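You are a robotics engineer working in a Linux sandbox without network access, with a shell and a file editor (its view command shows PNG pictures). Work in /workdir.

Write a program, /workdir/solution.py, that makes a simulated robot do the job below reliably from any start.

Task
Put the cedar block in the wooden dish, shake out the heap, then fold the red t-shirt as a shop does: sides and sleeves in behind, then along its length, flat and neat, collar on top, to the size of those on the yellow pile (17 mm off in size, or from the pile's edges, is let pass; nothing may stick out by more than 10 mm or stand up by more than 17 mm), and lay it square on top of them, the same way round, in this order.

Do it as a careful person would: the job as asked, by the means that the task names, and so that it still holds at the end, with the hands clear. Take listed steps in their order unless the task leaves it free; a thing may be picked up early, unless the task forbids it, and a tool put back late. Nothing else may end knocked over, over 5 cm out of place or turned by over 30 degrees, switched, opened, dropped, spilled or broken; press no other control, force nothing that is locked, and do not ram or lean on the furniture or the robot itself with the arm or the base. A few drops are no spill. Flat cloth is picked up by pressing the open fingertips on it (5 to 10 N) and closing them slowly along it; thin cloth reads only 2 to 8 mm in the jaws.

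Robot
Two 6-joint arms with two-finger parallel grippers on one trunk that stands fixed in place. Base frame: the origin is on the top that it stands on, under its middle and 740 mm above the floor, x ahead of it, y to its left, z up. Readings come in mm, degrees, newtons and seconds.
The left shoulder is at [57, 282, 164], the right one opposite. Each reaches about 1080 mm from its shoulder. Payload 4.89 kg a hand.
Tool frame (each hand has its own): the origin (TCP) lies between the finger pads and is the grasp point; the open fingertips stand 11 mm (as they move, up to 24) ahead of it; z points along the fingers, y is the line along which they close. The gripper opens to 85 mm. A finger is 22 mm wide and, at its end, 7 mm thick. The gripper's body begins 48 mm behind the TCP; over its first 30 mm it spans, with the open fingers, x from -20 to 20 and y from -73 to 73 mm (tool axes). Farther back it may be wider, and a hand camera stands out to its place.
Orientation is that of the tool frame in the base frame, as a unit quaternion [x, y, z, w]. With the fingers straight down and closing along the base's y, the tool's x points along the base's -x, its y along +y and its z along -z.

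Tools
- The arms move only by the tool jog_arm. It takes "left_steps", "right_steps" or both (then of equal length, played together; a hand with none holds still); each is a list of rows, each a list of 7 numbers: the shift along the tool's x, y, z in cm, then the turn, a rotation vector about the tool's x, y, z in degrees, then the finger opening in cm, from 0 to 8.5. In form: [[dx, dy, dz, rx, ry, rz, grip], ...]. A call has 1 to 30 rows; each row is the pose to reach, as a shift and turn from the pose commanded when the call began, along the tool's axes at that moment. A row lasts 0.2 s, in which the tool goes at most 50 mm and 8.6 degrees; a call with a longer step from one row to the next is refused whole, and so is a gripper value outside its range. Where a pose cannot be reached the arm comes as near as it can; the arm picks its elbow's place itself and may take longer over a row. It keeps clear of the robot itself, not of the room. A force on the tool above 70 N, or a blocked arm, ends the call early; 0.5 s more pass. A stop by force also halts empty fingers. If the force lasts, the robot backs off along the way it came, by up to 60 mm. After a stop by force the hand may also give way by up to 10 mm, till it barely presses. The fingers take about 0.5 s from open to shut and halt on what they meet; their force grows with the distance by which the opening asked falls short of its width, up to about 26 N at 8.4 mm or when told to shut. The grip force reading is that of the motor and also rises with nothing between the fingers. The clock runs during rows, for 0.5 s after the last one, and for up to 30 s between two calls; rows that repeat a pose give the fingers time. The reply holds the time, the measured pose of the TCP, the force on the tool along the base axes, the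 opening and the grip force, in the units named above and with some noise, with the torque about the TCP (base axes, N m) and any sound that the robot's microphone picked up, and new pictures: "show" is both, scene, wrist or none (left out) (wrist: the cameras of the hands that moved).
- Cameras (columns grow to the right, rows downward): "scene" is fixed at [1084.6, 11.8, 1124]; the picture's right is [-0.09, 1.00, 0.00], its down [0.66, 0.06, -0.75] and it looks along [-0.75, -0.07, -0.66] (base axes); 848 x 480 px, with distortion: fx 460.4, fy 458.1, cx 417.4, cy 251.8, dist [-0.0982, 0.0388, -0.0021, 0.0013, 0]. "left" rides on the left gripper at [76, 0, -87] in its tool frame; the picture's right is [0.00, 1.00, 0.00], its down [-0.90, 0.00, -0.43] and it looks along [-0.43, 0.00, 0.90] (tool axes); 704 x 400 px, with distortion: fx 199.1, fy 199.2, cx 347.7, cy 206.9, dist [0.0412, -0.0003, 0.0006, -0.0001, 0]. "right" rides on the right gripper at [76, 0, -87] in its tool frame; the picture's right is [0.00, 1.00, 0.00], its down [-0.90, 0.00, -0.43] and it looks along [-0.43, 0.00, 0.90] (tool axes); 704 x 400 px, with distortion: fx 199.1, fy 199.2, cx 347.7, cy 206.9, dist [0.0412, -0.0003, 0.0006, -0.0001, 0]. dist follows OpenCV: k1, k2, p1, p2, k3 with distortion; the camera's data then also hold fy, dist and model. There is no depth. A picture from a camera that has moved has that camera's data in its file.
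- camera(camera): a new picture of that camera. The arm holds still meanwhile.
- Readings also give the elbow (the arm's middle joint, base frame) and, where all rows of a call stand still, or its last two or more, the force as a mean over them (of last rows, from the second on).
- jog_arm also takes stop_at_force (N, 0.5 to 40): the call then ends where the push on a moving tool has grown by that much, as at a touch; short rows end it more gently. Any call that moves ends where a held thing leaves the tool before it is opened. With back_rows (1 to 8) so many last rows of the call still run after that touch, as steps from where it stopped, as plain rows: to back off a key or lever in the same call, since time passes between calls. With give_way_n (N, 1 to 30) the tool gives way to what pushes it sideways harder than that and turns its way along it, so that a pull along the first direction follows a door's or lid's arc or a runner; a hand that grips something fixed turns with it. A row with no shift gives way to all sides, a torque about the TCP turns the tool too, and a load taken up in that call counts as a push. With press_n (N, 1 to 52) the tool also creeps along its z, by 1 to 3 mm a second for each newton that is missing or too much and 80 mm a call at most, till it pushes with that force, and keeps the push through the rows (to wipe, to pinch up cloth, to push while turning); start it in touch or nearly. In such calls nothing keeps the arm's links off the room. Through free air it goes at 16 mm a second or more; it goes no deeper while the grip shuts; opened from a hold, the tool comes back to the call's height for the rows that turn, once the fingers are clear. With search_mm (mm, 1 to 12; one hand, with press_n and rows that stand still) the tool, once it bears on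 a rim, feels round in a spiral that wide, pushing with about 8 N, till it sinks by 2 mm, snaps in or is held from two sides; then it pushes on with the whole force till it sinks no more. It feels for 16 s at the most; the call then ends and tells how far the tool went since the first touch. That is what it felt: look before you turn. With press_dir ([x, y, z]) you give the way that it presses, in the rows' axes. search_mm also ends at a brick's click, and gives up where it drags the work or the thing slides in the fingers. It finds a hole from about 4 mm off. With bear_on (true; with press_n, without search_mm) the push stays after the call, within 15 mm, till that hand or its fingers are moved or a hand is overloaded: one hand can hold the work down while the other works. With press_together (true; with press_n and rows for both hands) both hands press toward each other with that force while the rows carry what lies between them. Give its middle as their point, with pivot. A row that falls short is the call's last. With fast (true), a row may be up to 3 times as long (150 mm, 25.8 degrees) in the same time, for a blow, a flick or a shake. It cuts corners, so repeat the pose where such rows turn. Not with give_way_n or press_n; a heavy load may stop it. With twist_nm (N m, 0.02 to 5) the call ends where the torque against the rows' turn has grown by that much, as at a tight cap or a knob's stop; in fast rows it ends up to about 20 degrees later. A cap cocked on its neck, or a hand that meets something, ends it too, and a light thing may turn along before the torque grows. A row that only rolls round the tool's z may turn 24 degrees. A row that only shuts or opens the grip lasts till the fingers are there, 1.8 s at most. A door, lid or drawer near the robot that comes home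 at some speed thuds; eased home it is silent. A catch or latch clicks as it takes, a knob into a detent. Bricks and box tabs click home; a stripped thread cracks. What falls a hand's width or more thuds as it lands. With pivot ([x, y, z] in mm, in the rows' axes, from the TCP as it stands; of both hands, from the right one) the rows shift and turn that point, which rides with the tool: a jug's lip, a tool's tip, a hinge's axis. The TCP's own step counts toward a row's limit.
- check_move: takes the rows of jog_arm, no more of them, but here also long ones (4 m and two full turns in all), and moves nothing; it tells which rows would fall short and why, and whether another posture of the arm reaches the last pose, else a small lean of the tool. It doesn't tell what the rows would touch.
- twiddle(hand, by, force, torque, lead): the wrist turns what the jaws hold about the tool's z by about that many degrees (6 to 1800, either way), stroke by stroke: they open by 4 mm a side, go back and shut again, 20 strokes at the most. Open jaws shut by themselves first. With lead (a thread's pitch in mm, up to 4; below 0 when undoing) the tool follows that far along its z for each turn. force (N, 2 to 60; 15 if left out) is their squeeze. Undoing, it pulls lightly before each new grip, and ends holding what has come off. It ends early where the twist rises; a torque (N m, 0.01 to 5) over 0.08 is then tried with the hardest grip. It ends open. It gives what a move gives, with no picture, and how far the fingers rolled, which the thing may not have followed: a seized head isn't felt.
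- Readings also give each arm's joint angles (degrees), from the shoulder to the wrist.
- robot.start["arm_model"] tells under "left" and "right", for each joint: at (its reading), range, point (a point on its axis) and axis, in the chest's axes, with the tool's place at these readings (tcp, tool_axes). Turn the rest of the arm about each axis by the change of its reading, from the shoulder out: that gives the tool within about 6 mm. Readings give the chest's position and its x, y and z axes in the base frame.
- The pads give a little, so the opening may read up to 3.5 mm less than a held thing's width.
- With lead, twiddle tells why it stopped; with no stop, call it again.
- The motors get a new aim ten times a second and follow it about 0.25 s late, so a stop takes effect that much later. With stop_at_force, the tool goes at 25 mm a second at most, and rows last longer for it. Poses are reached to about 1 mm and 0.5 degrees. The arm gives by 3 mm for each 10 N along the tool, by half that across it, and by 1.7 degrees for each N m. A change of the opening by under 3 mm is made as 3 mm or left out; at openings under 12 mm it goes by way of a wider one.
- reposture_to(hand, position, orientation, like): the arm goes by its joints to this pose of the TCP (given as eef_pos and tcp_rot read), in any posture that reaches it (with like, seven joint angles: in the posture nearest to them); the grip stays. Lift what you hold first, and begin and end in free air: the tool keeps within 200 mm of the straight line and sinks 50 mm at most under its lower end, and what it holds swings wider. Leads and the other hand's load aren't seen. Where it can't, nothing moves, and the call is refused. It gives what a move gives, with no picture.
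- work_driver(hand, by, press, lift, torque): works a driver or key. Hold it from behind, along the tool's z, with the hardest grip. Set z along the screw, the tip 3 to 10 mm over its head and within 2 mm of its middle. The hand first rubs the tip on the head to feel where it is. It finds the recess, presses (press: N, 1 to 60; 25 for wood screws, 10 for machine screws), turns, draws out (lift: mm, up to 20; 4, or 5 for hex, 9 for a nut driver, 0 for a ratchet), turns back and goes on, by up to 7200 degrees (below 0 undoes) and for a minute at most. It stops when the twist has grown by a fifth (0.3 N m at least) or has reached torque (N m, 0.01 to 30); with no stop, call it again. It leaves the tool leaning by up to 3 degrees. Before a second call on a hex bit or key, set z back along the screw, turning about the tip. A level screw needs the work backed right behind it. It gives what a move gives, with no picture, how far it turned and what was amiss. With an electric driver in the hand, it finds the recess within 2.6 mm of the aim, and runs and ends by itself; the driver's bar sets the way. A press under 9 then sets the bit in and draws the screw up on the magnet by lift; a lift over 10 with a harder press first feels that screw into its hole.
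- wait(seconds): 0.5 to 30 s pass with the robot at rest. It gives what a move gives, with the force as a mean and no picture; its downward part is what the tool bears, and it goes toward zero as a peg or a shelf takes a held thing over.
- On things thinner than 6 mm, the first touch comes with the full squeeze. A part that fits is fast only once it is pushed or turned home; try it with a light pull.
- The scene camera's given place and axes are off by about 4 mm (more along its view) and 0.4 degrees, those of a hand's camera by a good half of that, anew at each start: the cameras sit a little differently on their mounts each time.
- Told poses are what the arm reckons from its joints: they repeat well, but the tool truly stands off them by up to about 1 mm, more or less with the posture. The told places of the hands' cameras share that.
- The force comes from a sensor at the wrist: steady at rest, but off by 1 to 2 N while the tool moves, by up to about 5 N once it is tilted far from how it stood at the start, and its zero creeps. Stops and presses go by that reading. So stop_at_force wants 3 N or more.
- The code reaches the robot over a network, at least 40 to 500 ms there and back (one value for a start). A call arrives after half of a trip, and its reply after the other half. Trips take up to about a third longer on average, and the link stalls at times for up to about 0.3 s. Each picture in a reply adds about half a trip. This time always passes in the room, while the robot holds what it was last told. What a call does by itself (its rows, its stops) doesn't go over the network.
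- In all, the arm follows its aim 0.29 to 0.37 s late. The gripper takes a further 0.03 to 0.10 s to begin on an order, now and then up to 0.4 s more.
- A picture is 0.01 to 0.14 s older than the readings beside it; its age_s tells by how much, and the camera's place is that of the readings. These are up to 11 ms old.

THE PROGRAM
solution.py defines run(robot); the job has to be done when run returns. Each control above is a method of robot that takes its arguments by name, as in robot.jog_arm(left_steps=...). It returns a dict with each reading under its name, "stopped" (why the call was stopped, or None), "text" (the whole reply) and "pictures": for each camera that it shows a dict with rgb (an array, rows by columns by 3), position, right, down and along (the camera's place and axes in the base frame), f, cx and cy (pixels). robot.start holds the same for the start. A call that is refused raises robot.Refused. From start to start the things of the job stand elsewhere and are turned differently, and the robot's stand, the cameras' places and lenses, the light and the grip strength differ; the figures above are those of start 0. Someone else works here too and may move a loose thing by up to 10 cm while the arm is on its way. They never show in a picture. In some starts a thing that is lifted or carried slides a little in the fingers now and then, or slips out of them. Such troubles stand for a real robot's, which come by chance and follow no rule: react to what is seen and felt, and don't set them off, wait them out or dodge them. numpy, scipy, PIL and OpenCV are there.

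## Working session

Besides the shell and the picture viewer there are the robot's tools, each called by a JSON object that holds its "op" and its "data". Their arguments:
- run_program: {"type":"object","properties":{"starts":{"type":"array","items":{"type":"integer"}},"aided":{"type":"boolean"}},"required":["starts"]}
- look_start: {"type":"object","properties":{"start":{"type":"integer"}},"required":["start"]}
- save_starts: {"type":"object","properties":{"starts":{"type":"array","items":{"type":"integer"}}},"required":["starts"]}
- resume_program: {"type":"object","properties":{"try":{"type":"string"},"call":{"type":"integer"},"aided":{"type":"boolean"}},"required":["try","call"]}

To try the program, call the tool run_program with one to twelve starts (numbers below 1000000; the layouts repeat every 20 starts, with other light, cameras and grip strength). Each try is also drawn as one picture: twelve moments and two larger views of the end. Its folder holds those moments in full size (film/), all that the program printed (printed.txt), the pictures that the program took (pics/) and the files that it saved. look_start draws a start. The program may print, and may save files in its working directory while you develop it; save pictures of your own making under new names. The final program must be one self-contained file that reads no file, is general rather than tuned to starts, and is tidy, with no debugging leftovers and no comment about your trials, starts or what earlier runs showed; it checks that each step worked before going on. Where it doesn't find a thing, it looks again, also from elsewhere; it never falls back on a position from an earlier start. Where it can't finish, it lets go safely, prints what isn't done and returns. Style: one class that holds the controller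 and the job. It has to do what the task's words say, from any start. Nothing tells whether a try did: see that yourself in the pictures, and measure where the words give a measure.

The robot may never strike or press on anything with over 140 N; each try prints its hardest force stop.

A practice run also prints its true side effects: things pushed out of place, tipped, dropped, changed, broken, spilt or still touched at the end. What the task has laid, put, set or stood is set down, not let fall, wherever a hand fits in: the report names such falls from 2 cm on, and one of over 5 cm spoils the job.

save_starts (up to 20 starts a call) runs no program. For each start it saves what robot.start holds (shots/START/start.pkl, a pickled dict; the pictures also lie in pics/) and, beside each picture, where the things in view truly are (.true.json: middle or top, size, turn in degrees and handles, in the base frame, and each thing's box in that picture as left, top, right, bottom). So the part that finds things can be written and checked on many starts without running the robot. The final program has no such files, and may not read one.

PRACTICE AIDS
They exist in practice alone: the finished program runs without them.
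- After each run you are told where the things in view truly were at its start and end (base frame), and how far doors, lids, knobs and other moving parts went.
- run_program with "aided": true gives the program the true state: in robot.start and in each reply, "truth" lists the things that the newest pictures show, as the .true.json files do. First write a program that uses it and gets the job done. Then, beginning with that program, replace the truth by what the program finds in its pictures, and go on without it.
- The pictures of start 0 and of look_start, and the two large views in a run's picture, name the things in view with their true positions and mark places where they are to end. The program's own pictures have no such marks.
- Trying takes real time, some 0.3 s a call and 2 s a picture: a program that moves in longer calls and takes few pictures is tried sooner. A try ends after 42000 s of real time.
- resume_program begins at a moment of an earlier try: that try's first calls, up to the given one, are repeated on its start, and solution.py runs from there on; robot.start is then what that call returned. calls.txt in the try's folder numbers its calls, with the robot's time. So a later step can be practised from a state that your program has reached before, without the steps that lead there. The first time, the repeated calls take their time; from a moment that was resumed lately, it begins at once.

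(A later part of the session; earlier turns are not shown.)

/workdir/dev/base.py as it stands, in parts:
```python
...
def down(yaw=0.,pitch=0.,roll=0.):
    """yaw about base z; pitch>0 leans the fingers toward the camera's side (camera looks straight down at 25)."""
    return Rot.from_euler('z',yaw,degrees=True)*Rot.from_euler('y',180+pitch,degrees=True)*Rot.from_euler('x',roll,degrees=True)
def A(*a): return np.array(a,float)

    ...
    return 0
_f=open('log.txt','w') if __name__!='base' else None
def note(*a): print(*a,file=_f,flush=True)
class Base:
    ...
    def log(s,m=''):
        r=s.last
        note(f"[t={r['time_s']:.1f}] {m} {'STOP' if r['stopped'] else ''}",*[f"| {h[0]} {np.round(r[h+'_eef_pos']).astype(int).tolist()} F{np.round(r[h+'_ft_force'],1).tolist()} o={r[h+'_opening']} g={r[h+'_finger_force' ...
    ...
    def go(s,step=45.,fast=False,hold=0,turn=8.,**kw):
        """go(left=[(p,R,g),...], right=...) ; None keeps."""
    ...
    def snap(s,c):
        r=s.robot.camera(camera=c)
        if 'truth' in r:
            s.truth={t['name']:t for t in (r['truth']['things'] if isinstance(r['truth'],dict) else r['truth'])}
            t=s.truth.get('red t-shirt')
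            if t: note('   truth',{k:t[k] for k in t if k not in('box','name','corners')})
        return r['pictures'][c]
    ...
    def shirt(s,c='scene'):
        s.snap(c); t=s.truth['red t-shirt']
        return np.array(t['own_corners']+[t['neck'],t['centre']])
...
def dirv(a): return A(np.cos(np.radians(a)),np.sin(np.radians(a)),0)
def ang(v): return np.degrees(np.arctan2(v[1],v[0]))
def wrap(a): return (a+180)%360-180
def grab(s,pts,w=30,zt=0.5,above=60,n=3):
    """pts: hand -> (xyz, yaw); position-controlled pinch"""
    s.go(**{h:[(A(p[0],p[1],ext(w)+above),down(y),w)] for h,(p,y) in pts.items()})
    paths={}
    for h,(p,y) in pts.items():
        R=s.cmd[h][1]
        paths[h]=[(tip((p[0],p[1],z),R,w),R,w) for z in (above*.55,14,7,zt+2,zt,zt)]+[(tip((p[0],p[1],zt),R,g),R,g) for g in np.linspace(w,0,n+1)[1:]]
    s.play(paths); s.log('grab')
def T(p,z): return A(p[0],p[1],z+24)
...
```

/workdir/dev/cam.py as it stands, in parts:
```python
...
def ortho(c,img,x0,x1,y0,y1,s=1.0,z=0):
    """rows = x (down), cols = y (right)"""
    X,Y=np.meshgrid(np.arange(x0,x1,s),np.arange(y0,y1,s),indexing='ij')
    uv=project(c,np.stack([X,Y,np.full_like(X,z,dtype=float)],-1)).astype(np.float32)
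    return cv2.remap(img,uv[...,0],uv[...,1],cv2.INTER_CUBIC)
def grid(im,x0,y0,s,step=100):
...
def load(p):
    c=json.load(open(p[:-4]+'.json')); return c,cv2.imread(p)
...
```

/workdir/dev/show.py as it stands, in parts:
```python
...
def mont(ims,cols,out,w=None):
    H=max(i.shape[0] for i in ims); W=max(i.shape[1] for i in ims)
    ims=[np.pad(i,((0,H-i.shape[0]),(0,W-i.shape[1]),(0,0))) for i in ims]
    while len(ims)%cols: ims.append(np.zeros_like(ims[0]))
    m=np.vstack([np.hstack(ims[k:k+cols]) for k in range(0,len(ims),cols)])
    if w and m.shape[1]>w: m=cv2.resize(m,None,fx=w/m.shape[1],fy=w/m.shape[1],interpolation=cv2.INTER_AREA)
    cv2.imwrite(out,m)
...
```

{"op": "resume_program", "data": {"try": "009_start5", "call": 71, "aided": true}}

```text
start 5: the program ran to its end; ended at 211 s after 29 calls; force stops 0; side effects: none; picture: runs/010_start5/film.png
truly, at the start (base frame, mm): cedar block middle [493.0, 233.0, 51.0], turned 107.0 degrees; wooden dish top [550.0, -510.0, 5.0], turned 118.0 degrees; red t-shirt middle [165.0, 203.0, 31.0], its own corners (two of the hem, then the upper outer ends) [[232.0, 208.0, 2.0], [174.0, 201.0, 2.0], [127.0, 299.0, 1.0], [222.0, 130.0, 1.0]], the middle of its top edge [64.0, 208.0, 2.0], 20% lying open; folded child t-shirt middle [475.0, 232.0, 31.0], turned 93.0 degrees; folded child t-shirt middle [478.0, 235.0, 10.0], turned 91.0 degrees
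truly, at the end (base frame, mm): cedar block middle [493.0, 233.0, 51.0], turned 107.0 degrees; wooden dish top [550.0, -510.0, 5.0], turned 118.0 degrees; red t-shirt middle [412.0, -180.0, 13.0], its own corners (two of the hem, then the upper outer ends) [[514.0, -333.0, 12.0], [578.0, -171.0, 2.0], [477.0, -72.0, 9.0], [341.0, -193.0, 1.0]], the middle of its top edge [242.0, -80.0, 5.0], 47% lying open; folded child t-shirt middle [475.0, 232.0, 31.0], turned 93.0 degrees; folded child t-shirt middle [478.0, 235.0, 10.0], turned 91.0 degrees
358.496915102005
487.85562205314636
656.9106311798096
```

```bash
cd /workdir; cat runs/010_start5/log.txt; ls runs/010_start5/pics; cat dev/show.py
```

```text
[t=151.0] grab  | l [597, -222, 26] F[0.7, -0.1, 2.9] o=2.6 g=8.7 | r [542, -401, 26] F[-1.4, 0.0, 6.4] o=3.6 g=43.8
[t=154.8] up  | l [629, -138, 464] F[0.4, 0.1, -0.5] o=2.6 g=7.1 | r [550, -313, 464] F[-0.2, 0.2, -0.4] o=3.6 g=43.8
   truth {'centre': [580.0, -233.0, 279.0], 'top_z': 463.0, 'own_corners': [[499.0, -353.0, 67.0], [565.0, -113.0, 52.0], [693.0, -148.0, 330.0], [503.0, -306.0, 344.0]], 'lies_open': 0.13, 'neck': [603.0, -231.0, 439.0]}
[t=158.6] laid  | l [265, 33, 30] F[1.0, -0.4, -0.1] o=2.6 g=7.8 | r [184, -142, 32] F[1.2, 0.2, 3.9] o=3.6 g=44.0
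   truth {'centre': [354.0, -141.0, 6.0], 'top_z': 29.0, 'own_corners': [[456.0, -372.0, 2.0], [575.0, -121.0, 4.0], [406.0, 102.0, 9.0], [215.0, -188.0, 1.0]], 'lies_open': 0.87, 'neck': [184.0, -35.0, 7.0]}
[t=175.7] grab  | l [135, -114, 23] F[0.5, -0.2, 0.4] o=0.0 g=33.2 | r [456, -317, 26] F[0.6, -0.2, 5.8] o=2.6 g=44.2
[t=178.1] up  | l [219, 23, 193] F[0.3, 0.5, 0.6] o=0.0 g=33.2 | r [544, -184, 194] F[-0.3, -0.3, -0.6] o=2.6 g=44.0
   truth {'centre': [414.0, -120.0, 35.0], 'top_z': 183.0, 'own_corners': [[572.0, -208.0, 136.0], [576.0, -123.0, 3.0], [397.0, 103.0, 9.0], [340.0, -193.0, 1.0]], 'lies_open': 0.55, 'neck': [229.0, -83.0, 5.0]}
[t=180.9] down  | l [131, -115, 29] F[1.3, 0.0, 1.3] o=0.0 g=33.7 | r [456, -322, 32] F[0.4, 0.6, 1.1] o=2.6 g=44.1
   truth {'centre': [400.0, -144.0, 8.0], 'top_z': 30.0, 'own_corners': [[497.0, -335.0, 11.0], [580.0, -129.0, 3.0], [397.0, 101.0, 10.0], [340.0, -193.0, 1.0]], 'lies_open': 0.64, 'neck': [229.0, -83.0, 5.0]}
   truth {'centre': [400.0, -143.0, 8.0], 'top_z': 31.0, 'own_corners': [[498.0, -334.0, 13.0], [580.0, -128.0, 4.0], [397.0, 101.0, 10.0], [340.0, -193.0, 1.0]], 'lies_open': 0.65, 'neck': [229.0, -83.0, 5.0]}
[t=200.5] grab  | l [235, 42, 24] F[0.7, 0.0, 0.7] o=0.0 g=32.2 | r [555, -162, 26] F[1.1, -0.4, 5.1] o=3.3 g=43.9
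[t=202.9] up  | l [145, -91, 193] F[0.8, 0.2, -0.2] o=0.0 g=32.3 | r [471, -299, 194] F[0.0, 0.6, -0.6] o=3.3 g=44.1
   truth {'centre': [398.0, -199.0, 39.0], 'top_z': 183.0, 'own_corners': [[501.0, -340.0, 14.0], [500.0, -282.0, 147.0], [477.0, -72.0, 9.0], [341.0, -193.0, 1.0]], 'lies_open': 0.38, 'neck': [242.0, -80.0, 5.0]}
[t=205.7] down  | l [234, 46, 30] F[0.3, -0.2, 1.0] o=0.0 g=32.5 | r [559, -160, 32] F[-0.5, -0.9, 1.0] o=3.3 g=43.6
   truth {'centre': [413.0, -180.0, 13.0], 'top_z': 54.0, 'own_corners': [[514.0, -333.0, 10.0], [578.0, -173.0, 1.0], [477.0, -72.0, 9.0], [341.0, -193.0, 1.0]], 'lies_open': 0.46, 'neck': [242.0, -80.0, 5.0]}
   truth {'centre': [412.0, -180.0, 13.0], 'top_z': 53.0, 'own_corners': [[514.0, -333.0, 12.0], [578.0, -171.0, 2.0], [477.0, -72.0, 9.0], [341.0, -193.0, 1.0]], 'lies_open': 0.47, 'neck': [242.0, -80.0, 5.0]}
095_right.json
095_right.png
101_scene.json
101_scene.png
106_right.json
106_right.png
112_scene.json
112_scene.png
114_left.json
114_left.png
117_right.json
117_right.png
124_scene.json
124_scene.png
126_left.json
126_left.png
129_right.json
129_right.png
import sys,cv2,numpy as np,glob
# show.py out cols files...
def mont(ims,cols,out,w=None):
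    H=max(i.shape[0] for i in ims); W=max(i.shape[1] for i in ims)
    ims=[np.pad(i,((0,H-i.shape[0]),(0,W-i.shape[1]),(0,0))) for i in ims]
    while len(ims)%cols: ims.append(np.zeros_like(ims[0]))
    m=np.vstack([np.hstack(ims[k:k+cols]) for k in range(0,len(ims),cols)])
    if w and m.shape[1]>w: m=cv2.resize(m,None,fx=w/m.shape[1],fy=w/m.shape[1],interpolation=cv2.INTER_AREA)
    cv2.imwrite(out,m)
if __name__=='__main__':
    ims=[]
    for f in sys.argv[2:]:
        im=cv2.imread(f); cv2.putText(im,f.split('/')[-1][:-4],(5,15),0,.5,(255,0,0),2); ims.append(im)
    mont(ims,int(sys.argv[1]),'/workdir/pics/o.png',1700)
```

View /workdir/runs/010_start5/film.png

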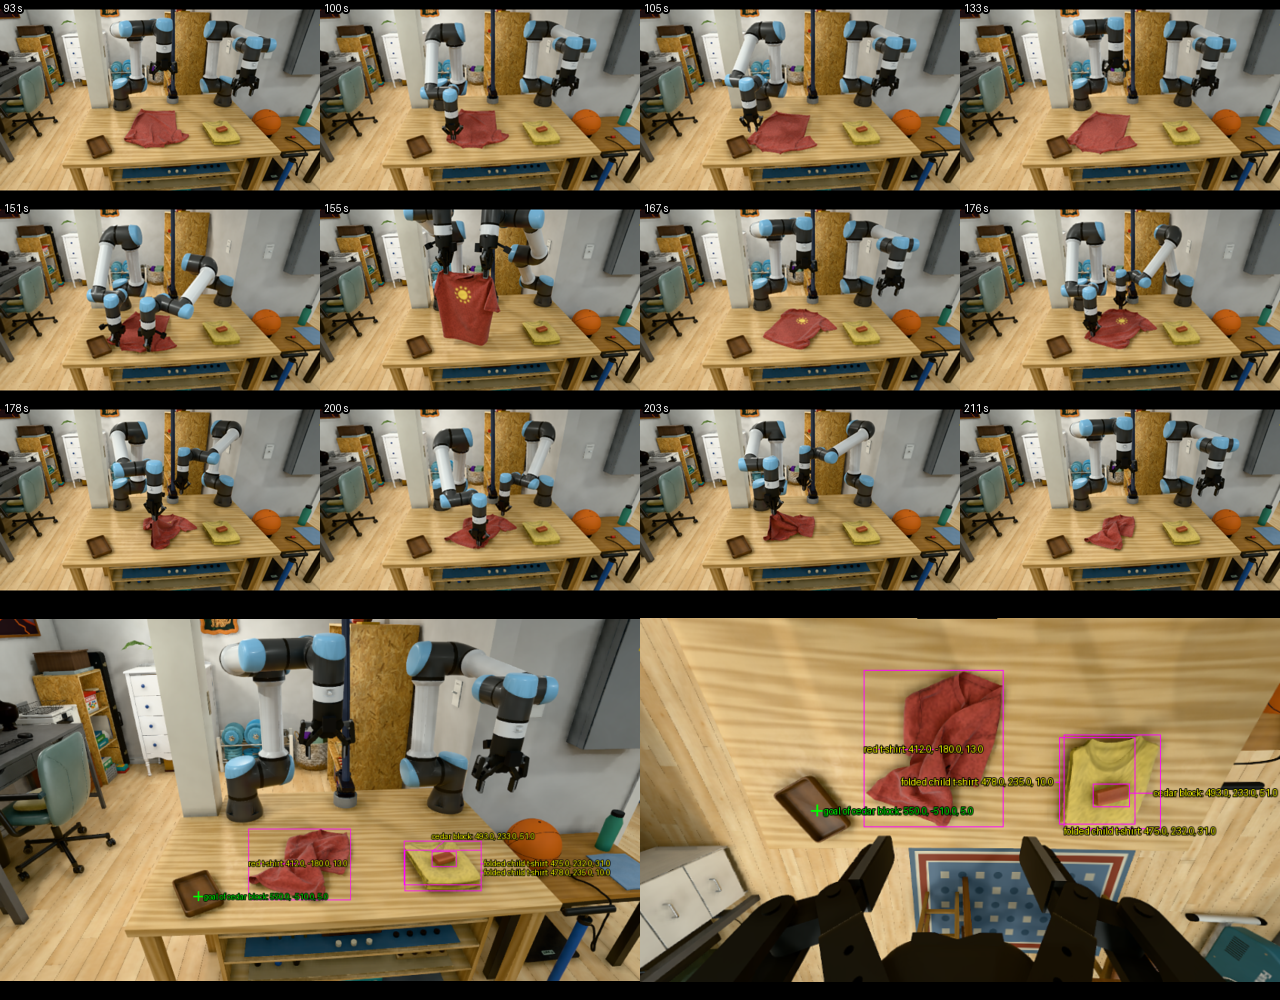

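```bash
cd /workdir; python3 dev/show.py 2 runs/010_start5/pics/{095_right,101_scene,106_right,112_scene,114_left,117_right}.png; cat dev/cam.py
```

```text
import numpy as np, cv2, json, pickle
def project(c,P):
    P=np.asarray(P,float); d=P-np.asarray(c['position'])
    z=d@np.asarray(c['along']); x=d@np.asarray(c['right'])/z; y=d@np.asarray(c['down'])/z
    k1,k2,p1,p2,k3=c['dist']; r2=x*x+y*y; g=1+k1*r2+k2*r2**2+k3*r2**3
    u=c['cx']+c['f']*(x*g+2*p1*x*y+p2*(r2+2*x*x)); v=c['cy']+c['fy']*(y*g+p1*(r2+2*y*y)+2*p2*x*y)
    bad=(z<=1)|(r2>6)
    return np.stack([np.where(bad,-1e3,u),np.where(bad,-1e3,v)],-1)
def ortho(c,img,x0,x1,y0,y1,s=1.0,z=0):
    """rows = x (down), cols = y (right)"""
    X,Y=np.meshgrid(np.arange(x0,x1,s),np.arange(y0,y1,s),indexing='ij')
    uv=project(c,np.stack([X,Y,np.full_like(X,z,dtype=float)],-1)).astype(np.float32)
    return cv2.remap(img,uv[...,0],uv[...,1],cv2.INTER_CUBIC)
def grid(im,x0,y0,s,step=100):
    h,w=im.shape[:2]
    for x in range(-1000,1500,step):
        r=int((x-x0)/s)
        if 0<=r<h: cv2.line(im,(0,r),(w,r),(255,255,255) if x else (255,0,0),1); cv2.putText(im,str(x),(0,r-2),0,.35,(255,0,0))
    for y in range(-1000,1500,step):
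        r=int((y-y0)/s)
        if 0<=r<w: cv2.line(im,(r,0),(r,h),(255,255,255) if y else (255,0,0),1); cv2.putText(im,str(y),(r,10),0,.35,(255,0,0))
    return im
def load(p):
    c=json.load(open(p[:-4]+'.json')); return c,cv2.imread(p)
def ray(c,uv):
    K=np.array([[c['f'],0,c['cx']],[0,c['fy'],c['cy']],[0,0,1]])
    xy=cv2.undistortPoints(np.asarray(uv,float).reshape(-1,1,2),K,np.asarray(c['dist'],float)).reshape(-1,2)
    return xy[:,:1]*np.asarray(c['right'])+xy[:,1:]*np.asarray(c['down'])+np.asarray(c['along'])
def hit(c,uv,z=0):
    d=ray(c,uv); p=np.asarray(c['position']); return p+d*((z-p[2])/d[:,2:])
```

View /workdir/pics/o.png

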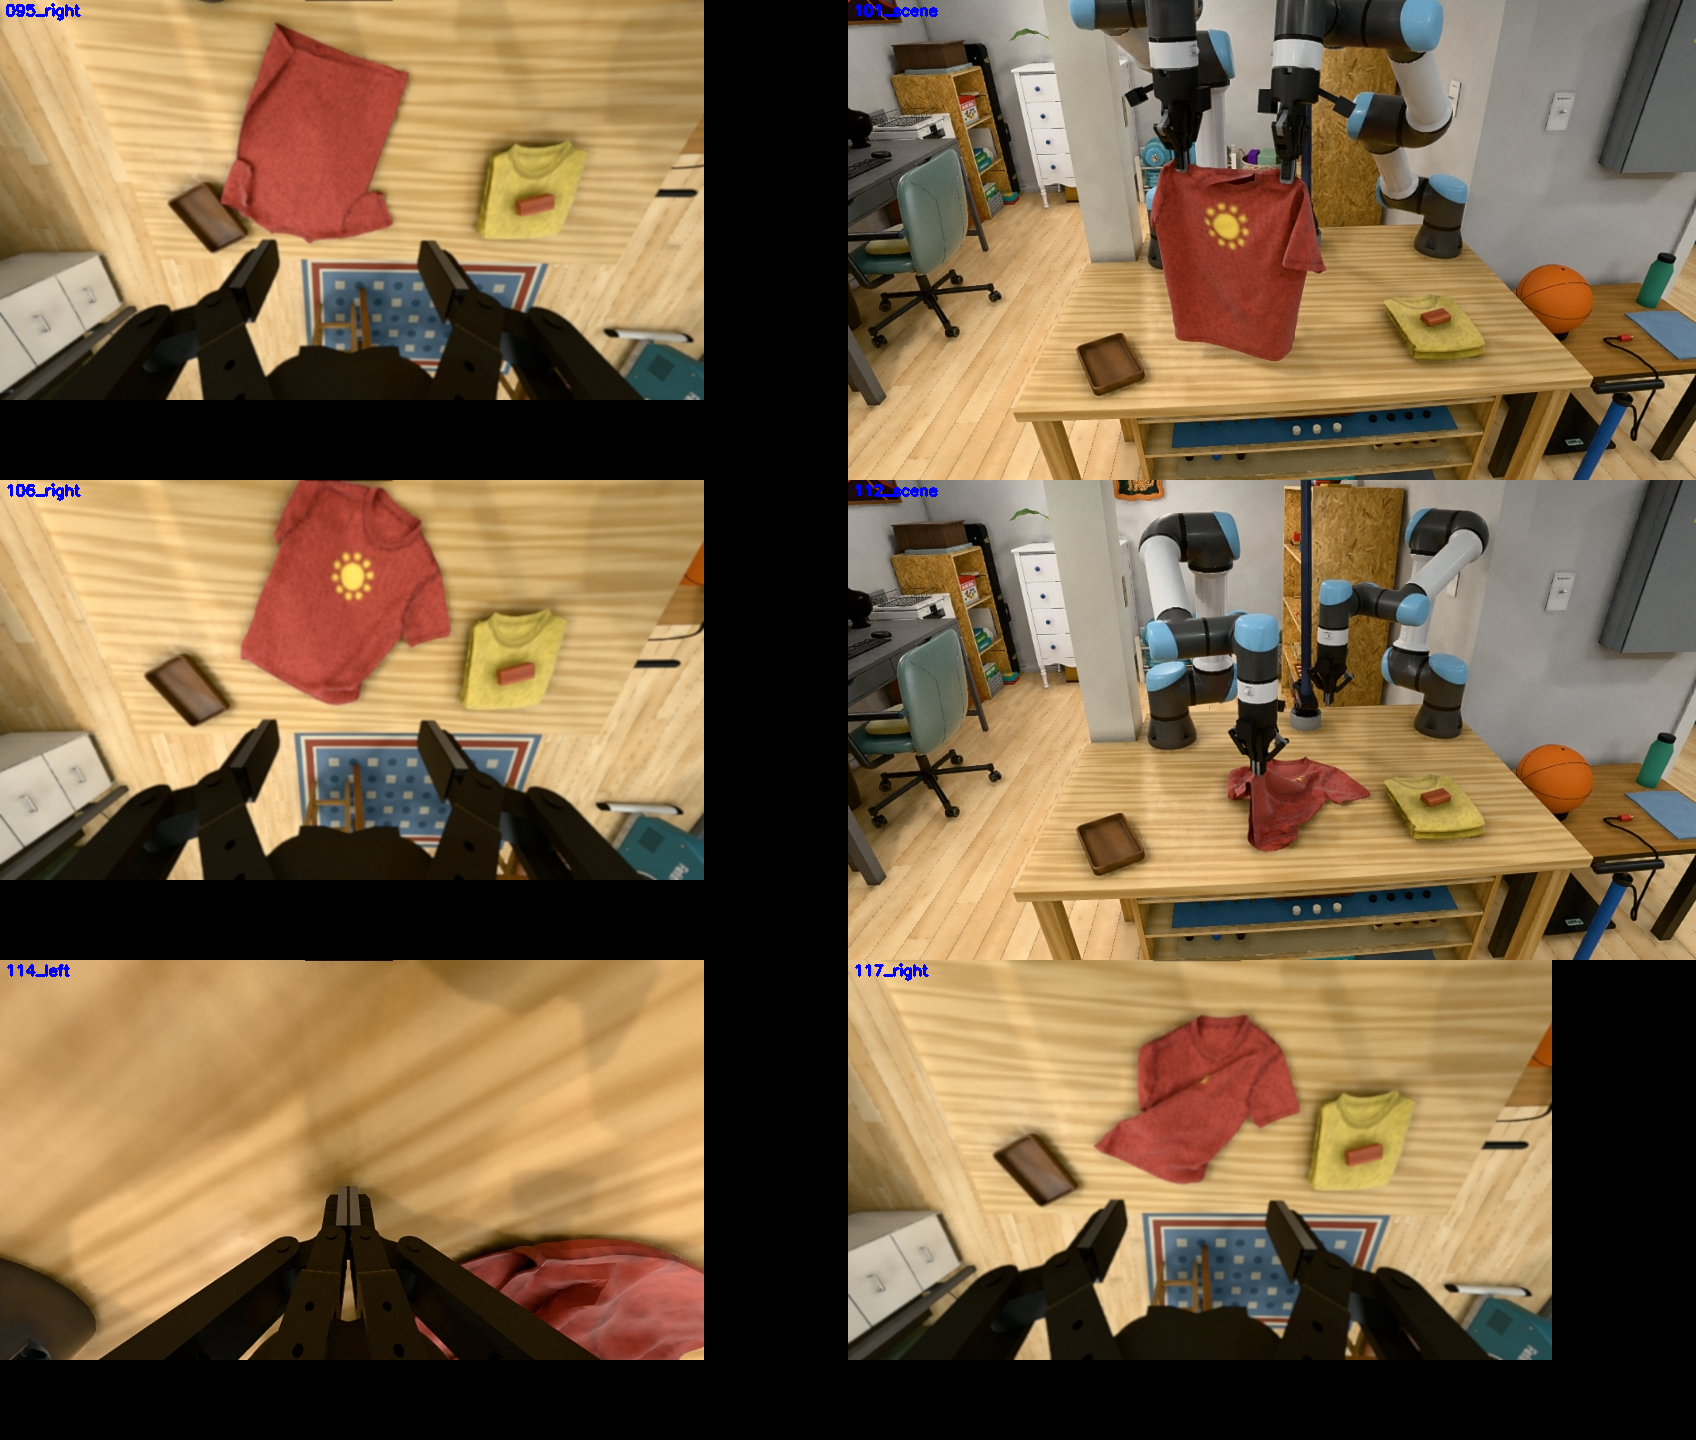

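```bash
cd /workdir; cat > /tmp/o.py <<'E'
import sys; sys.path.insert(0,'dev')
from cam import *
ims=[]
for f,pts in (('106',[(135,-114),(456,-317),(265,33),(184,-142)]),('117',[(235,42),(555,-162)])):
    c,im=load(f'runs/010_start5/pics/{f}_right.png')
    o=grid(ortho(c,im,50,700,-500,250,1.0),50,-500,1.0)
    for x,y in pts: cv2.circle(o,(y+500,x-50),5,(0,255,0),2)
    ims.append(o)
cv2.imwrite('pics/o.png',np.hstack(ims))
E
python3 /tmp/o.py; tail -32 runs/010_start5/calls.txt | cut -c1-200
```

```text
69 130.8 s jog_arm
70 133.4 s jog_arm
71 133.5 s camera
72 137.2 s jog_arm
73 138.8 s jog_arm
74 151.0 s jog_arm
75 154.8 s jog_arm
76 154.9 s camera
77 158.6 s jog_arm
78 161.6 s jog_arm
79 166.8 s jog_arm
80 166.9 s camera
81 170.8 s jog_arm
82 172.1 s jog_arm
83 175.7 s jog_arm
84 178.1 s jog_arm
85 178.2 s camera
86 180.9 s jog_arm
87 181.1 s camera
88 183.1 s jog_arm
89 187.2 s jog_arm
90 187.4 s camera
91 190.3 s jog_arm
92 191.8 s jog_arm
93 200.5 s jog_arm
94 202.9 s jog_arm
95 203.1 s camera
96 205.7 s jog_arm
97 205.9 s camera
98 207.6 s jog_arm
99 210.8 s jog_arm
100 210.9 s camera
```

View /workdir/pics/o.png

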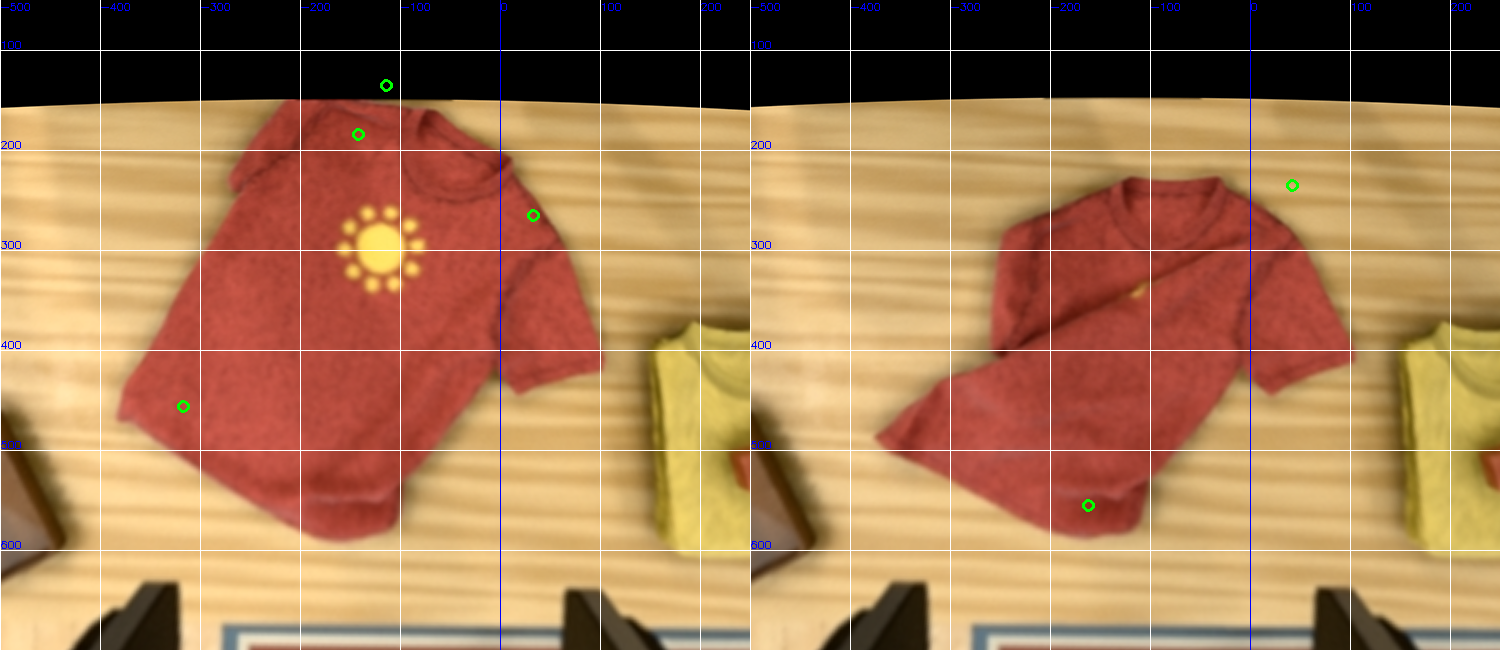

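```bash
cd /workdir; python3 dev/show.py 4 shots/{0,1,2,3,4,6,7,8,9,10,11,12,13,14,15,16,17,18,19,5}/pics/000_left.png; ls shots/0 shots/0/pics; cat dev/dry.py
```

```text
shots/0:
pics
start.pkl

shots/0/pics:
000_left.json
000_left.png
000_left.true.json
000_right.json
000_right.png
000_right.true.json
000_scene.json
000_scene.png
000_scene.true.json
# kinematic dry run of solution.py from the last state of a try
import sys,re,numpy as np,importlib.util,pickle,os
from scipy.spatial.transform import Rotation as Rot
class R:
    class Refused(Exception): pass
    def __init__(s,L,Rr,K):
        s.st={'time_s':0,'stopped':None,'text':'','pictures':{c:None for c in('left','right','scene')}}
        for h,(p,q,g) in (('left',L),('right',Rr)):
            s.st.update({h+'_eef_pos':list(p),h+'_tcp_rot':list(q),h+'_opening':g,h+'_finger_force':0,h+'_ft_force':[0,0,0]})
        s.st['truth']=[{'name':'red t-shirt','own_corners':K[:4],'neck':K[4],'centre':K[4]}]
        s.start=dict(s.st)
    def camera(s,camera): return dict(s.st)
    def jog_arm(s,left_steps=None,right_steps=None,fast=False,**k):
        for h,rows in (('left',left_steps),('right',right_steps)):
            if not rows: continue
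            a=np.array([[0]*7]+rows); m=3 if fast else 1
            assert np.linalg.norm(np.diff(a[:,:3],axis=0),axis=1).max()<=5*m
            Q=Rot.from_rotvec(a[:,3:6],degrees=True); assert np.degrees((Q[:-1].inv()*Q[1:]).magnitude()).max()<=8.6*m
            R0=Rot.from_quat(s.st[h+'_tcp_rot']); s.st[h+'_eef_pos']=list(s.st[h+'_eef_pos']+R0.apply(a[-1,:3]*10)); s.st[h+'_tcp_rot']=list((R0*Q[-1]).as_quat()); s.st[h+'_opening']=a[-1,6]*10
        s.st['time_s']+=.2*len(left_steps or right_steps)+.5
        return dict(s.st)
def dry(L,Rr,K):
    os.chdir('/tmp'); sp=importlib.util.spec_from_file_location('sol','/workdir/solution.py'); m=importlib.util.module_from_spec(sp); sp.loader.exec_module(m)
    r=R(L,Rr,K); m.run(r); print('dry ok',r.st['time_s'])
```

View /workdir/pics/o.png

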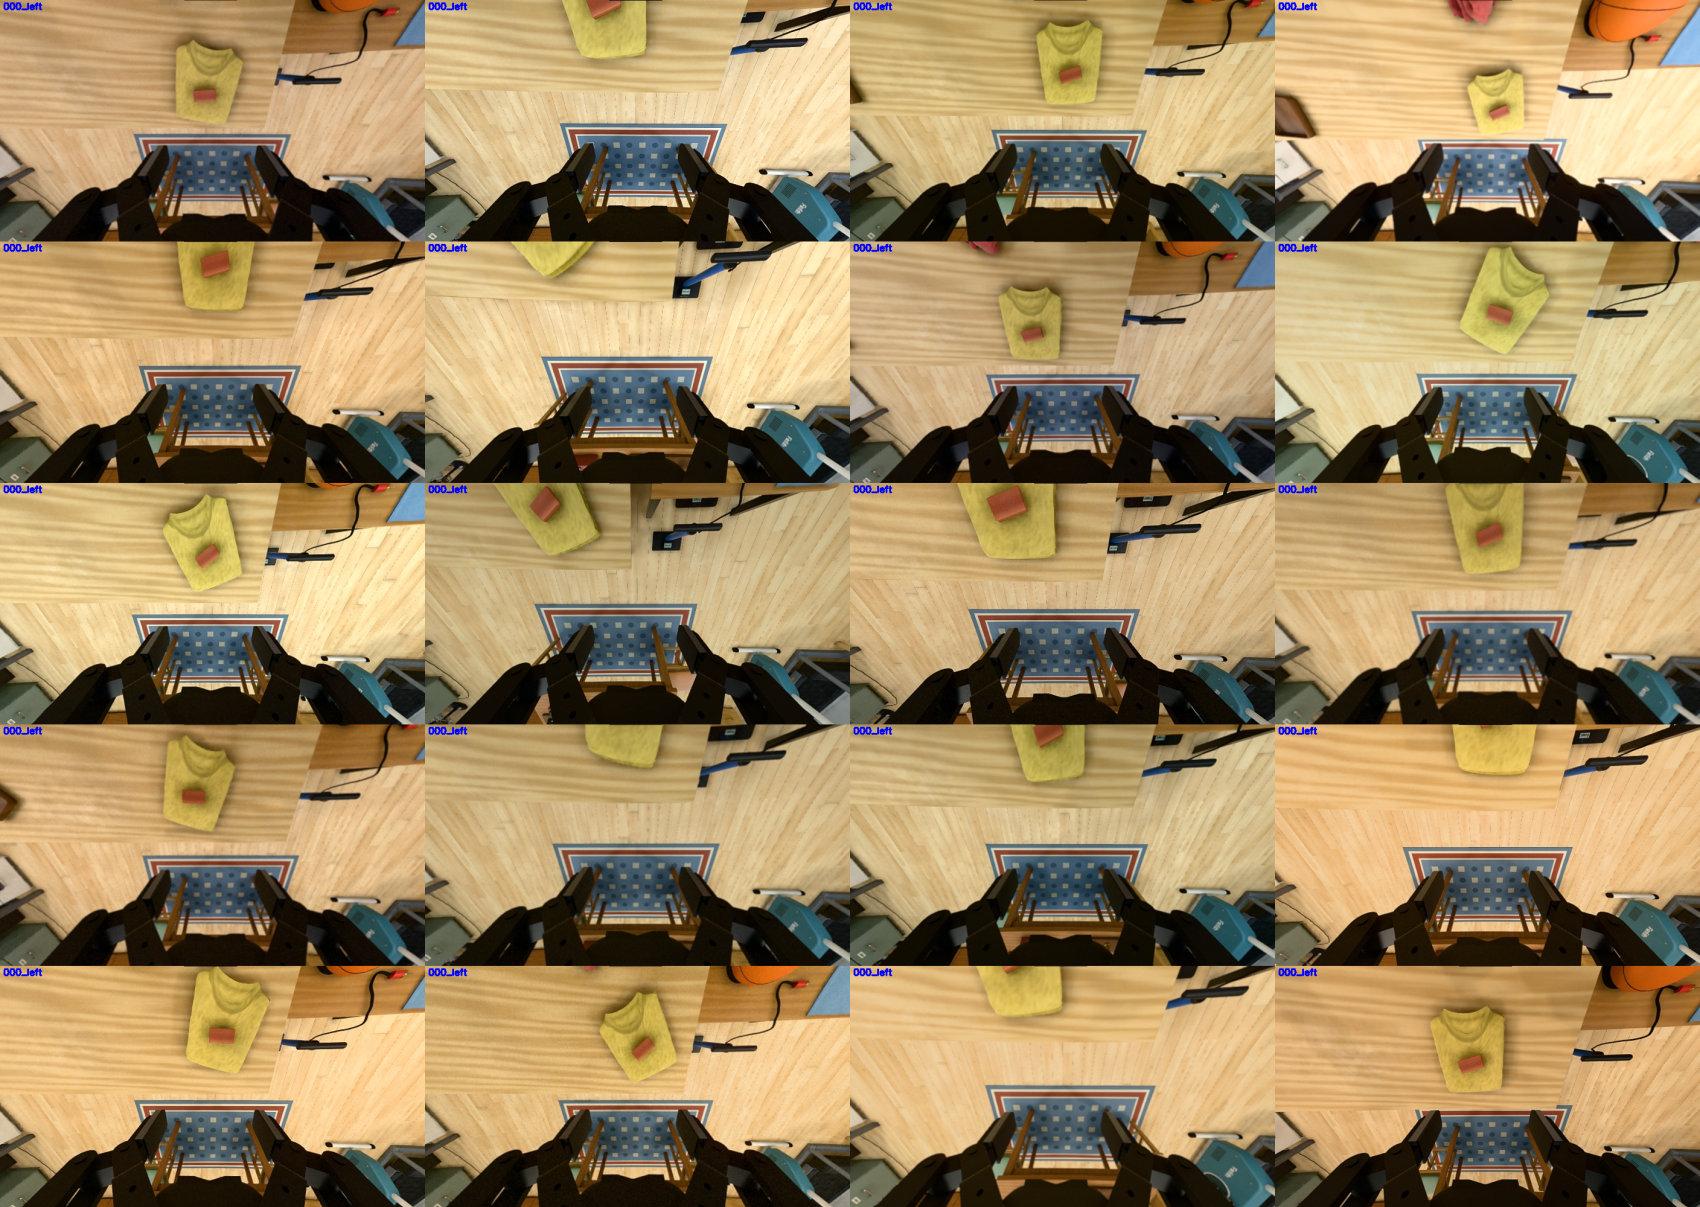

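```bash
cd /workdir; cat > dev/vis.py <<'E'
from scipy import ndimage as ndi
CELL=2.; X0,X1,Y0,Y1=-100,780,-780,540
GX,GY=np.meshgrid(np.arange(X0,X1,CELL),np.arange(Y0,Y1,CELL),indexing='ij')
def project(c,P):
    d=np.asarray(P,float)-np.asarray(c['position'])
    z=d@np.asarray(c['along']); zz=np.maximum(z,1e-3); x=d@np.asarray(c['right'])/zz; y=d@np.asarray(c['down'])/zz
    k1,k2,p1,p2,k3=c['dist']; r2=x*x+y*y; g=1+k1*r2+k2*r2**2+k3*r2**3
    u=c['cx']+c['f']*(x*g+2*p1*x*y+p2*(r2+2*x*x)); v=c['cy']+c['fy']*(y*g+p1*(r2+2*y*y)+2*p2*x*y)
    bad=(z<=1)|(r2>6)
    return np.stack([np.where(bad,-1e3,u),np.where(bad,-1e3,v)],-1)
def plan_view(c,z=3.):
    uv=project(c,np.stack([GX,GY,np.full_like(GX,z)],-1)).astype(np.float32)
    im=cv2.remap(np.asarray(c['rgb']),uv[...,0],uv[...,1],cv2.INTER_LINEAR).astype(np.float32)
    seen=(uv[...,0]>2)&(uv[...,0]<c['rgb'].shape[1]-3)&(uv[...,1]>3)&(uv[...,1]<300)&(im.max(-1)>35)
    L=np.log(im+6); f=np.stack([L[...,0]-L[...,1],L[...,1]-L[...,2],L.mean(-1)],-1)
    core=seen&(GX>100)&(GX<600)&(abs(GY+100)<550); q=f[core]; q=q[q[:,0]<np.percentile(q[:,0],25)+.2]
    return im,f-np.median(q,0),seen
def red_mask(f,seen,near=None):
    m=(f[...,0]>.30)&(f[...,1]<.05+.25*f[...,0])&seen
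    m=ndi.binary_opening(m,iterations=1); lab,n=ndi.label(m)
    k=1+np.argmax(ndi.sum(m*f[...,0],lab,range(1,n+1)))
    return ndi.binary_fill_holes(lab==k)
HALF=np.array([(0,0),(0,148),(256,148),(248,184),(318,241),(390,136),(405,94),(416,64),(434,51),(425,0)],float)
OUTLINE=np.vstack([HALF,HALF[-2:0:-1]*[1,-1]])
def samples(poly,step=10):
    out=[]
    for a,b in zip(poly,poly[1:]):
        n=max(1,int(round(np.linalg.norm(b-a)/step))); out+=[a+(b-a)*(i+.5)/n for i in range(n)]
    return np.array(out)
_e=np.vstack([samples(np.array([(0,0),(0,148),(235,148)],float)),samples(HALF[5:])]); EDGE=np.vstack([_e,_e*[1,-1]])
BODY=np.delete(OUTLINE,[3,4,14,15],0)
def cell(p): return (np.asarray(p)[...,:2]-[X0,Y0])/CELL
def at(a,p): return ndi.map_coordinates(a.astype(np.float32),np.moveaxis(cell(p),-1,0),order=1,mode='nearest')
def depth(m): return (ndi.distance_transform_edt(m)-ndi.distance_transform_edt(~m)-np.where(m,.5,-.5))*CELL
def basis(q):
    u,v=(q[...,0]-215)/200,q[...,1]/200
    return np.stack([np.ones_like(u),u,v,u*v,u*u,v*v],-1)
class Fit:
    def __init__(s,c,a): s.c=np.array(c,float); s.a=a; s.w=np.zeros((6,2))
    def __call__(s,q):
        q=np.asarray(q,float); p=q-[215,0]+basis(q)@s.w; ca,sa=np.cos(s.a),np.sin(s.a)
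        return s.c+p@np.array([[ca,sa],[-sa,ca]])
def paint(poly,shape=GX.shape,k=1):
    im=np.zeros(shape,np.uint8); cv2.fillPoly(im,[np.round((cell(poly)/k)[:,::-1]*8).astype(np.int32)],1,shift=3); return im>0
def fit_shirt(m):
    D=depth(m); Dx,Dy=np.gradient(ndi.gaussian_filter(D,1),CELL); c0=A(GX[m].mean(),GY[m].mean()); best=[]
    dense=samples(np.vstack([OUTLINE,OUTLINE[:1]]),25)
    for a in np.radians(np.arange(0,360,20)):
        F=Fit(c0,a)
        for scale,stiff in ((40,30),(30,30),(20,10),(20,5),(12,2),(12,1),(8,.6),(8,.4),(6,.3),(6,.3)):
            p=F(EDGE); d=at(D,p); ca,sa=np.cos(F.a),np.sin(F.a); g=np.stack([at(Dx,p),at(Dy,p)],-1); gl=g@np.array([[ca,-sa],[sa,ca]])
            r=p-F.c; B=basis(EDGE)[:,1:]
            J=np.hstack([g,(g[:,1]*r[:,0]-g[:,0]*r[:,1])[:,None]/200,B*gl[:,:1],B*gl[:,1:]]); w=1/(1+(d/scale)**2)
            reg=np.r_[.01,.01,.01,np.full(10,stiff*4.)]; cur=np.r_[0,0,0,F.w[1:,0],F.w[1:,1]]
            x=np.linalg.solve(J.T@(J*w[:,None])+np.diag(reg),-J.T@(w*d)-reg*cur)
            F.c+=x[:2]; F.a+=x[2]/200; F.w[1:,0]+=x[3:8]; F.w[1:,1]+=x[8:]
        d=at(D,F(EDGE)); full=paint(F(dense)); body=paint(F(BODY))
        F.hit=np.mean(np.exp(-(d/8)**2)); F.iou=(m&full).sum()/(m|full).sum(); F.body=(m&body).sum()/body.sum()
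        F.score=F.hit+F.iou-np.sqrt((F.w**2).sum())/200; best.append(F)
    return max(best,key=lambda F:F.score),D
def inset(D,p,d,by):
    """last point that is `by` inside the cloth going along d through p"""
    t=np.arange(-60,60.); P=p[:2]+t[:,None]*d[:2]; k=np.where(at(D,P)>0)[0]
    return A(*(P[k[-1]]-by*d[:2]),0)
def draw(im,m,F=None,pts=(),name=None):
    o=np.ascontiguousarray(np.clip(im,0,255).astype(np.uint8)[...,::-1]); o=cv2.resize(o,None,fx=2,fy=2,interpolation=cv2.INTER_CUBIC)
    px=lambda p:np.round(cell(p)[...,::-1]*2+.5).astype(np.int32)
    for c in cv2.findContours(m.astype(np.uint8),cv2.RETR_EXTERNAL,cv2.CHAIN_APPROX_NONE)[0]: cv2.polylines(o,[c*2],True,(255,255,255),1)
    if F: cv2.polylines(o,[px(F(samples(np.vstack([OUTLINE,OUTLINE[:1]]),8)))],True,(255,0,0),1)
    for p in pts: cv2.circle(o,tuple(int(v) for v in px(p)),4,(0,255,0),2)
    o=o[100:830,200:1200]
    if name: cv2.imwrite(name,o)
    return o
E
cat > /tmp/t.py <<'E'
import sys,json,time; sys.path.insert(0,'dev')
exec(open('dev/base.py').read().replace("open('log.txt','w')","None")); exec(open('dev/vis.py').read())
from show import mont
ims=[]
for f in ['010_start5/pics/095','010_start5/pics/106','010_start5/pics/117']:
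    c=json.load(open(f'runs/{f}_right.json')); c['rgb']=cv2.imread(f'runs/{f}_right.png')[...,::-1].copy()
    t=time.time(); im,ft,seen=plan_view(c); m=red_mask(ft,seen); F,D=fit_shirt(m); print(time.time()-t,F.hit,F.iou,F.body,np.degrees(F.a),F.w.round().T, np.median(ft[m],0))
    ims.append(draw(im,m,F))
mont(ims,2,'pics/o.png',1800)
E
python3 /tmp/t.py
```

```text
0.15716266632080078 0.9185465 0.9306686335139429 0.983890350449836 -18.34085139529855 [[ 0. -2. -7. -0. -2.  2.]
 [ 0. -7.  5. 16.  7. -0.]] [ 0.6463375  -0.23011208 -0.5096798 ]
0.14313244819641113 0.8542734 0.9177722658052607 0.9810061087558835 147.92746624390125 [[ 0. -4. -4. -0.  2.  4.]
 [ 0. -4.  1.  6. -3.  0.]] [ 0.65977097 -0.20293856 -0.54424286]
0.1253969669342041 0.66952825 0.8746829777711472 0.9291086231945987 146.67754385779537 [[  0. -18. -17.   2.  -1.   2.]
 [  0. -17. -30.   6.  -6.   4.]] [ 0.6736975  -0.20218849 -0.57883453]
```

View /workdir/pics/o.png

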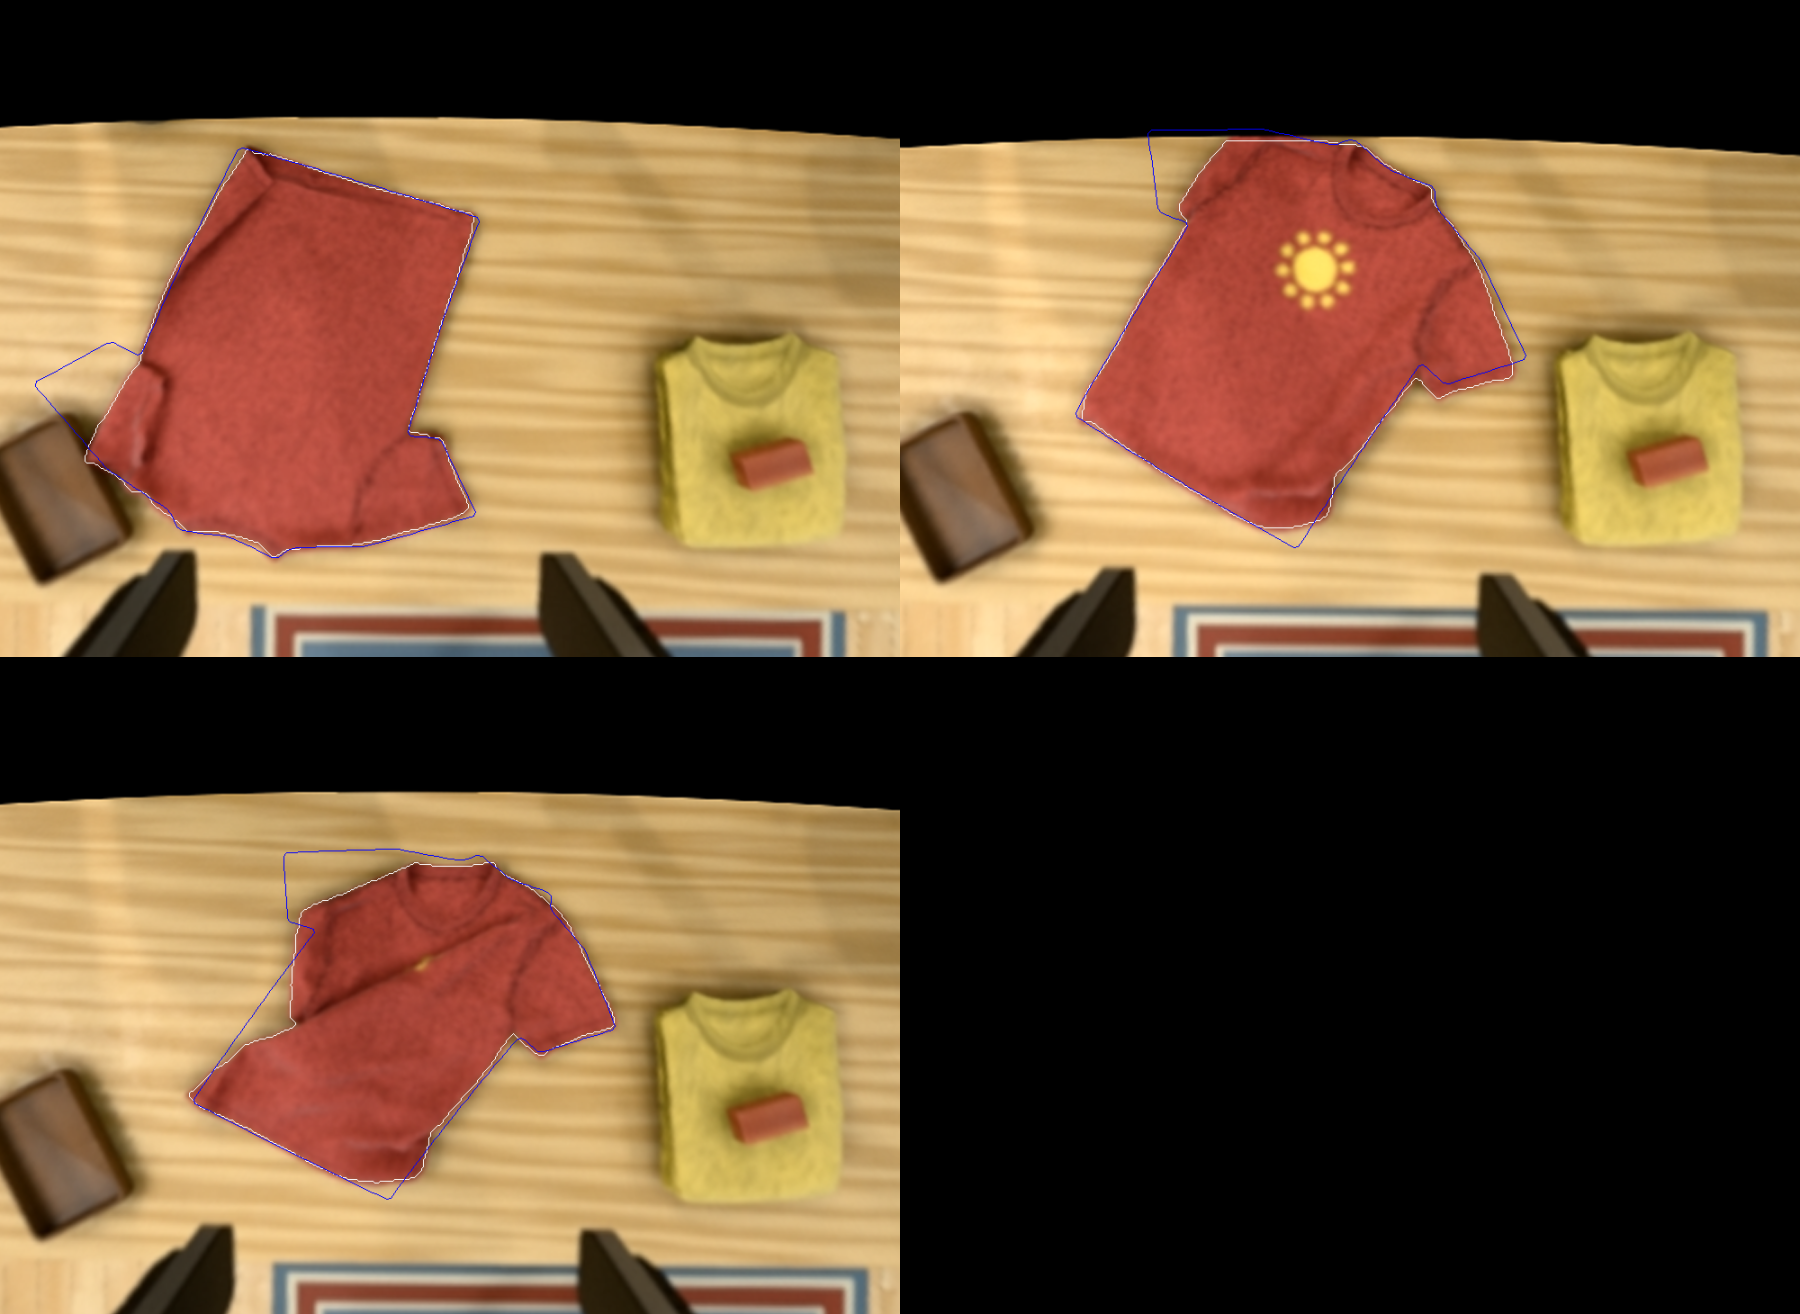

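```bash
cd /workdir; cat > dev/e1.py <<'E'
def look(s,at_,name,z=430):
    s.go(left=[(T(s.cmd['left'][0],max(130,s.cmd['left'][0][2]-24)),),(A(520,330,300),down(0),85)],right=[(T(s.cmd['right'][0],max(130,s.cmd['right'][0][2]-24)),),(A(at_[0]+20,at_[1],z),down(0,6),85)])
    c=s.snap('right'); im,ft,seen=plan_view(c); m=red_mask(ft,seen); draw(im,m,name=name+'.png'); return im,m
def side(s,a,b,sg):
    u=(a-b)/np.linalg.norm(a-b); v=A(-u[1],u[0],0); y=wrap(ang(u)+180)
    s.go(left=(T(a,150),down(y),30),right=(T(b,150),down(y),30))
    grab(s,{'left':(a,y),'right':(b,y)})
    a=a+u*3; b=b-u*3; d=-v*sg
    s.go(left=[(T(a+d*20,25),),(T(a+d*165,165),)],right=[(T(b+d*20,25),),(T(b+d*165,165),)],step=35,hold=1); s.log('up'); s.shirt()
    s.go(left=[(T(a+d*10,18),),(T(a-d*4,7),)],right=[(T(b+d*10,18),),(T(b-d*4,7),)],step=30); s.log('down'); s.shirt('left')
    s.go(left=[(None,None,18),(T(a-d*10,50),)],right=[(None,None,18),(T(b-d*10,50),)],step=30)
def run(robot):
    s=Base(robot); C=(360,-140)
    im,m=look(s,C,'a'); F,D=fit_shirt(m); u=dirv(np.degrees(F.a)); draw(im,m,F,name='a.png')
    side(s,inset(D,F((400,92)),u,14),inset(D,F((0,92)),-u,14),1)
    im,m=look(s,C,'b'); D=depth(m); print(time.time()-s.t0)
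    side(s,inset(D,F((400,-92)),u,14),inset(D,F((0,-92)),-u,14),-1)
    im,m=look(s,C,'c'); D=depth(m); print(time.time()-s.t0)
E
cat dev/base.py dev/vis.py dev/e1.py > solution.py
```

```text
(no output)
```

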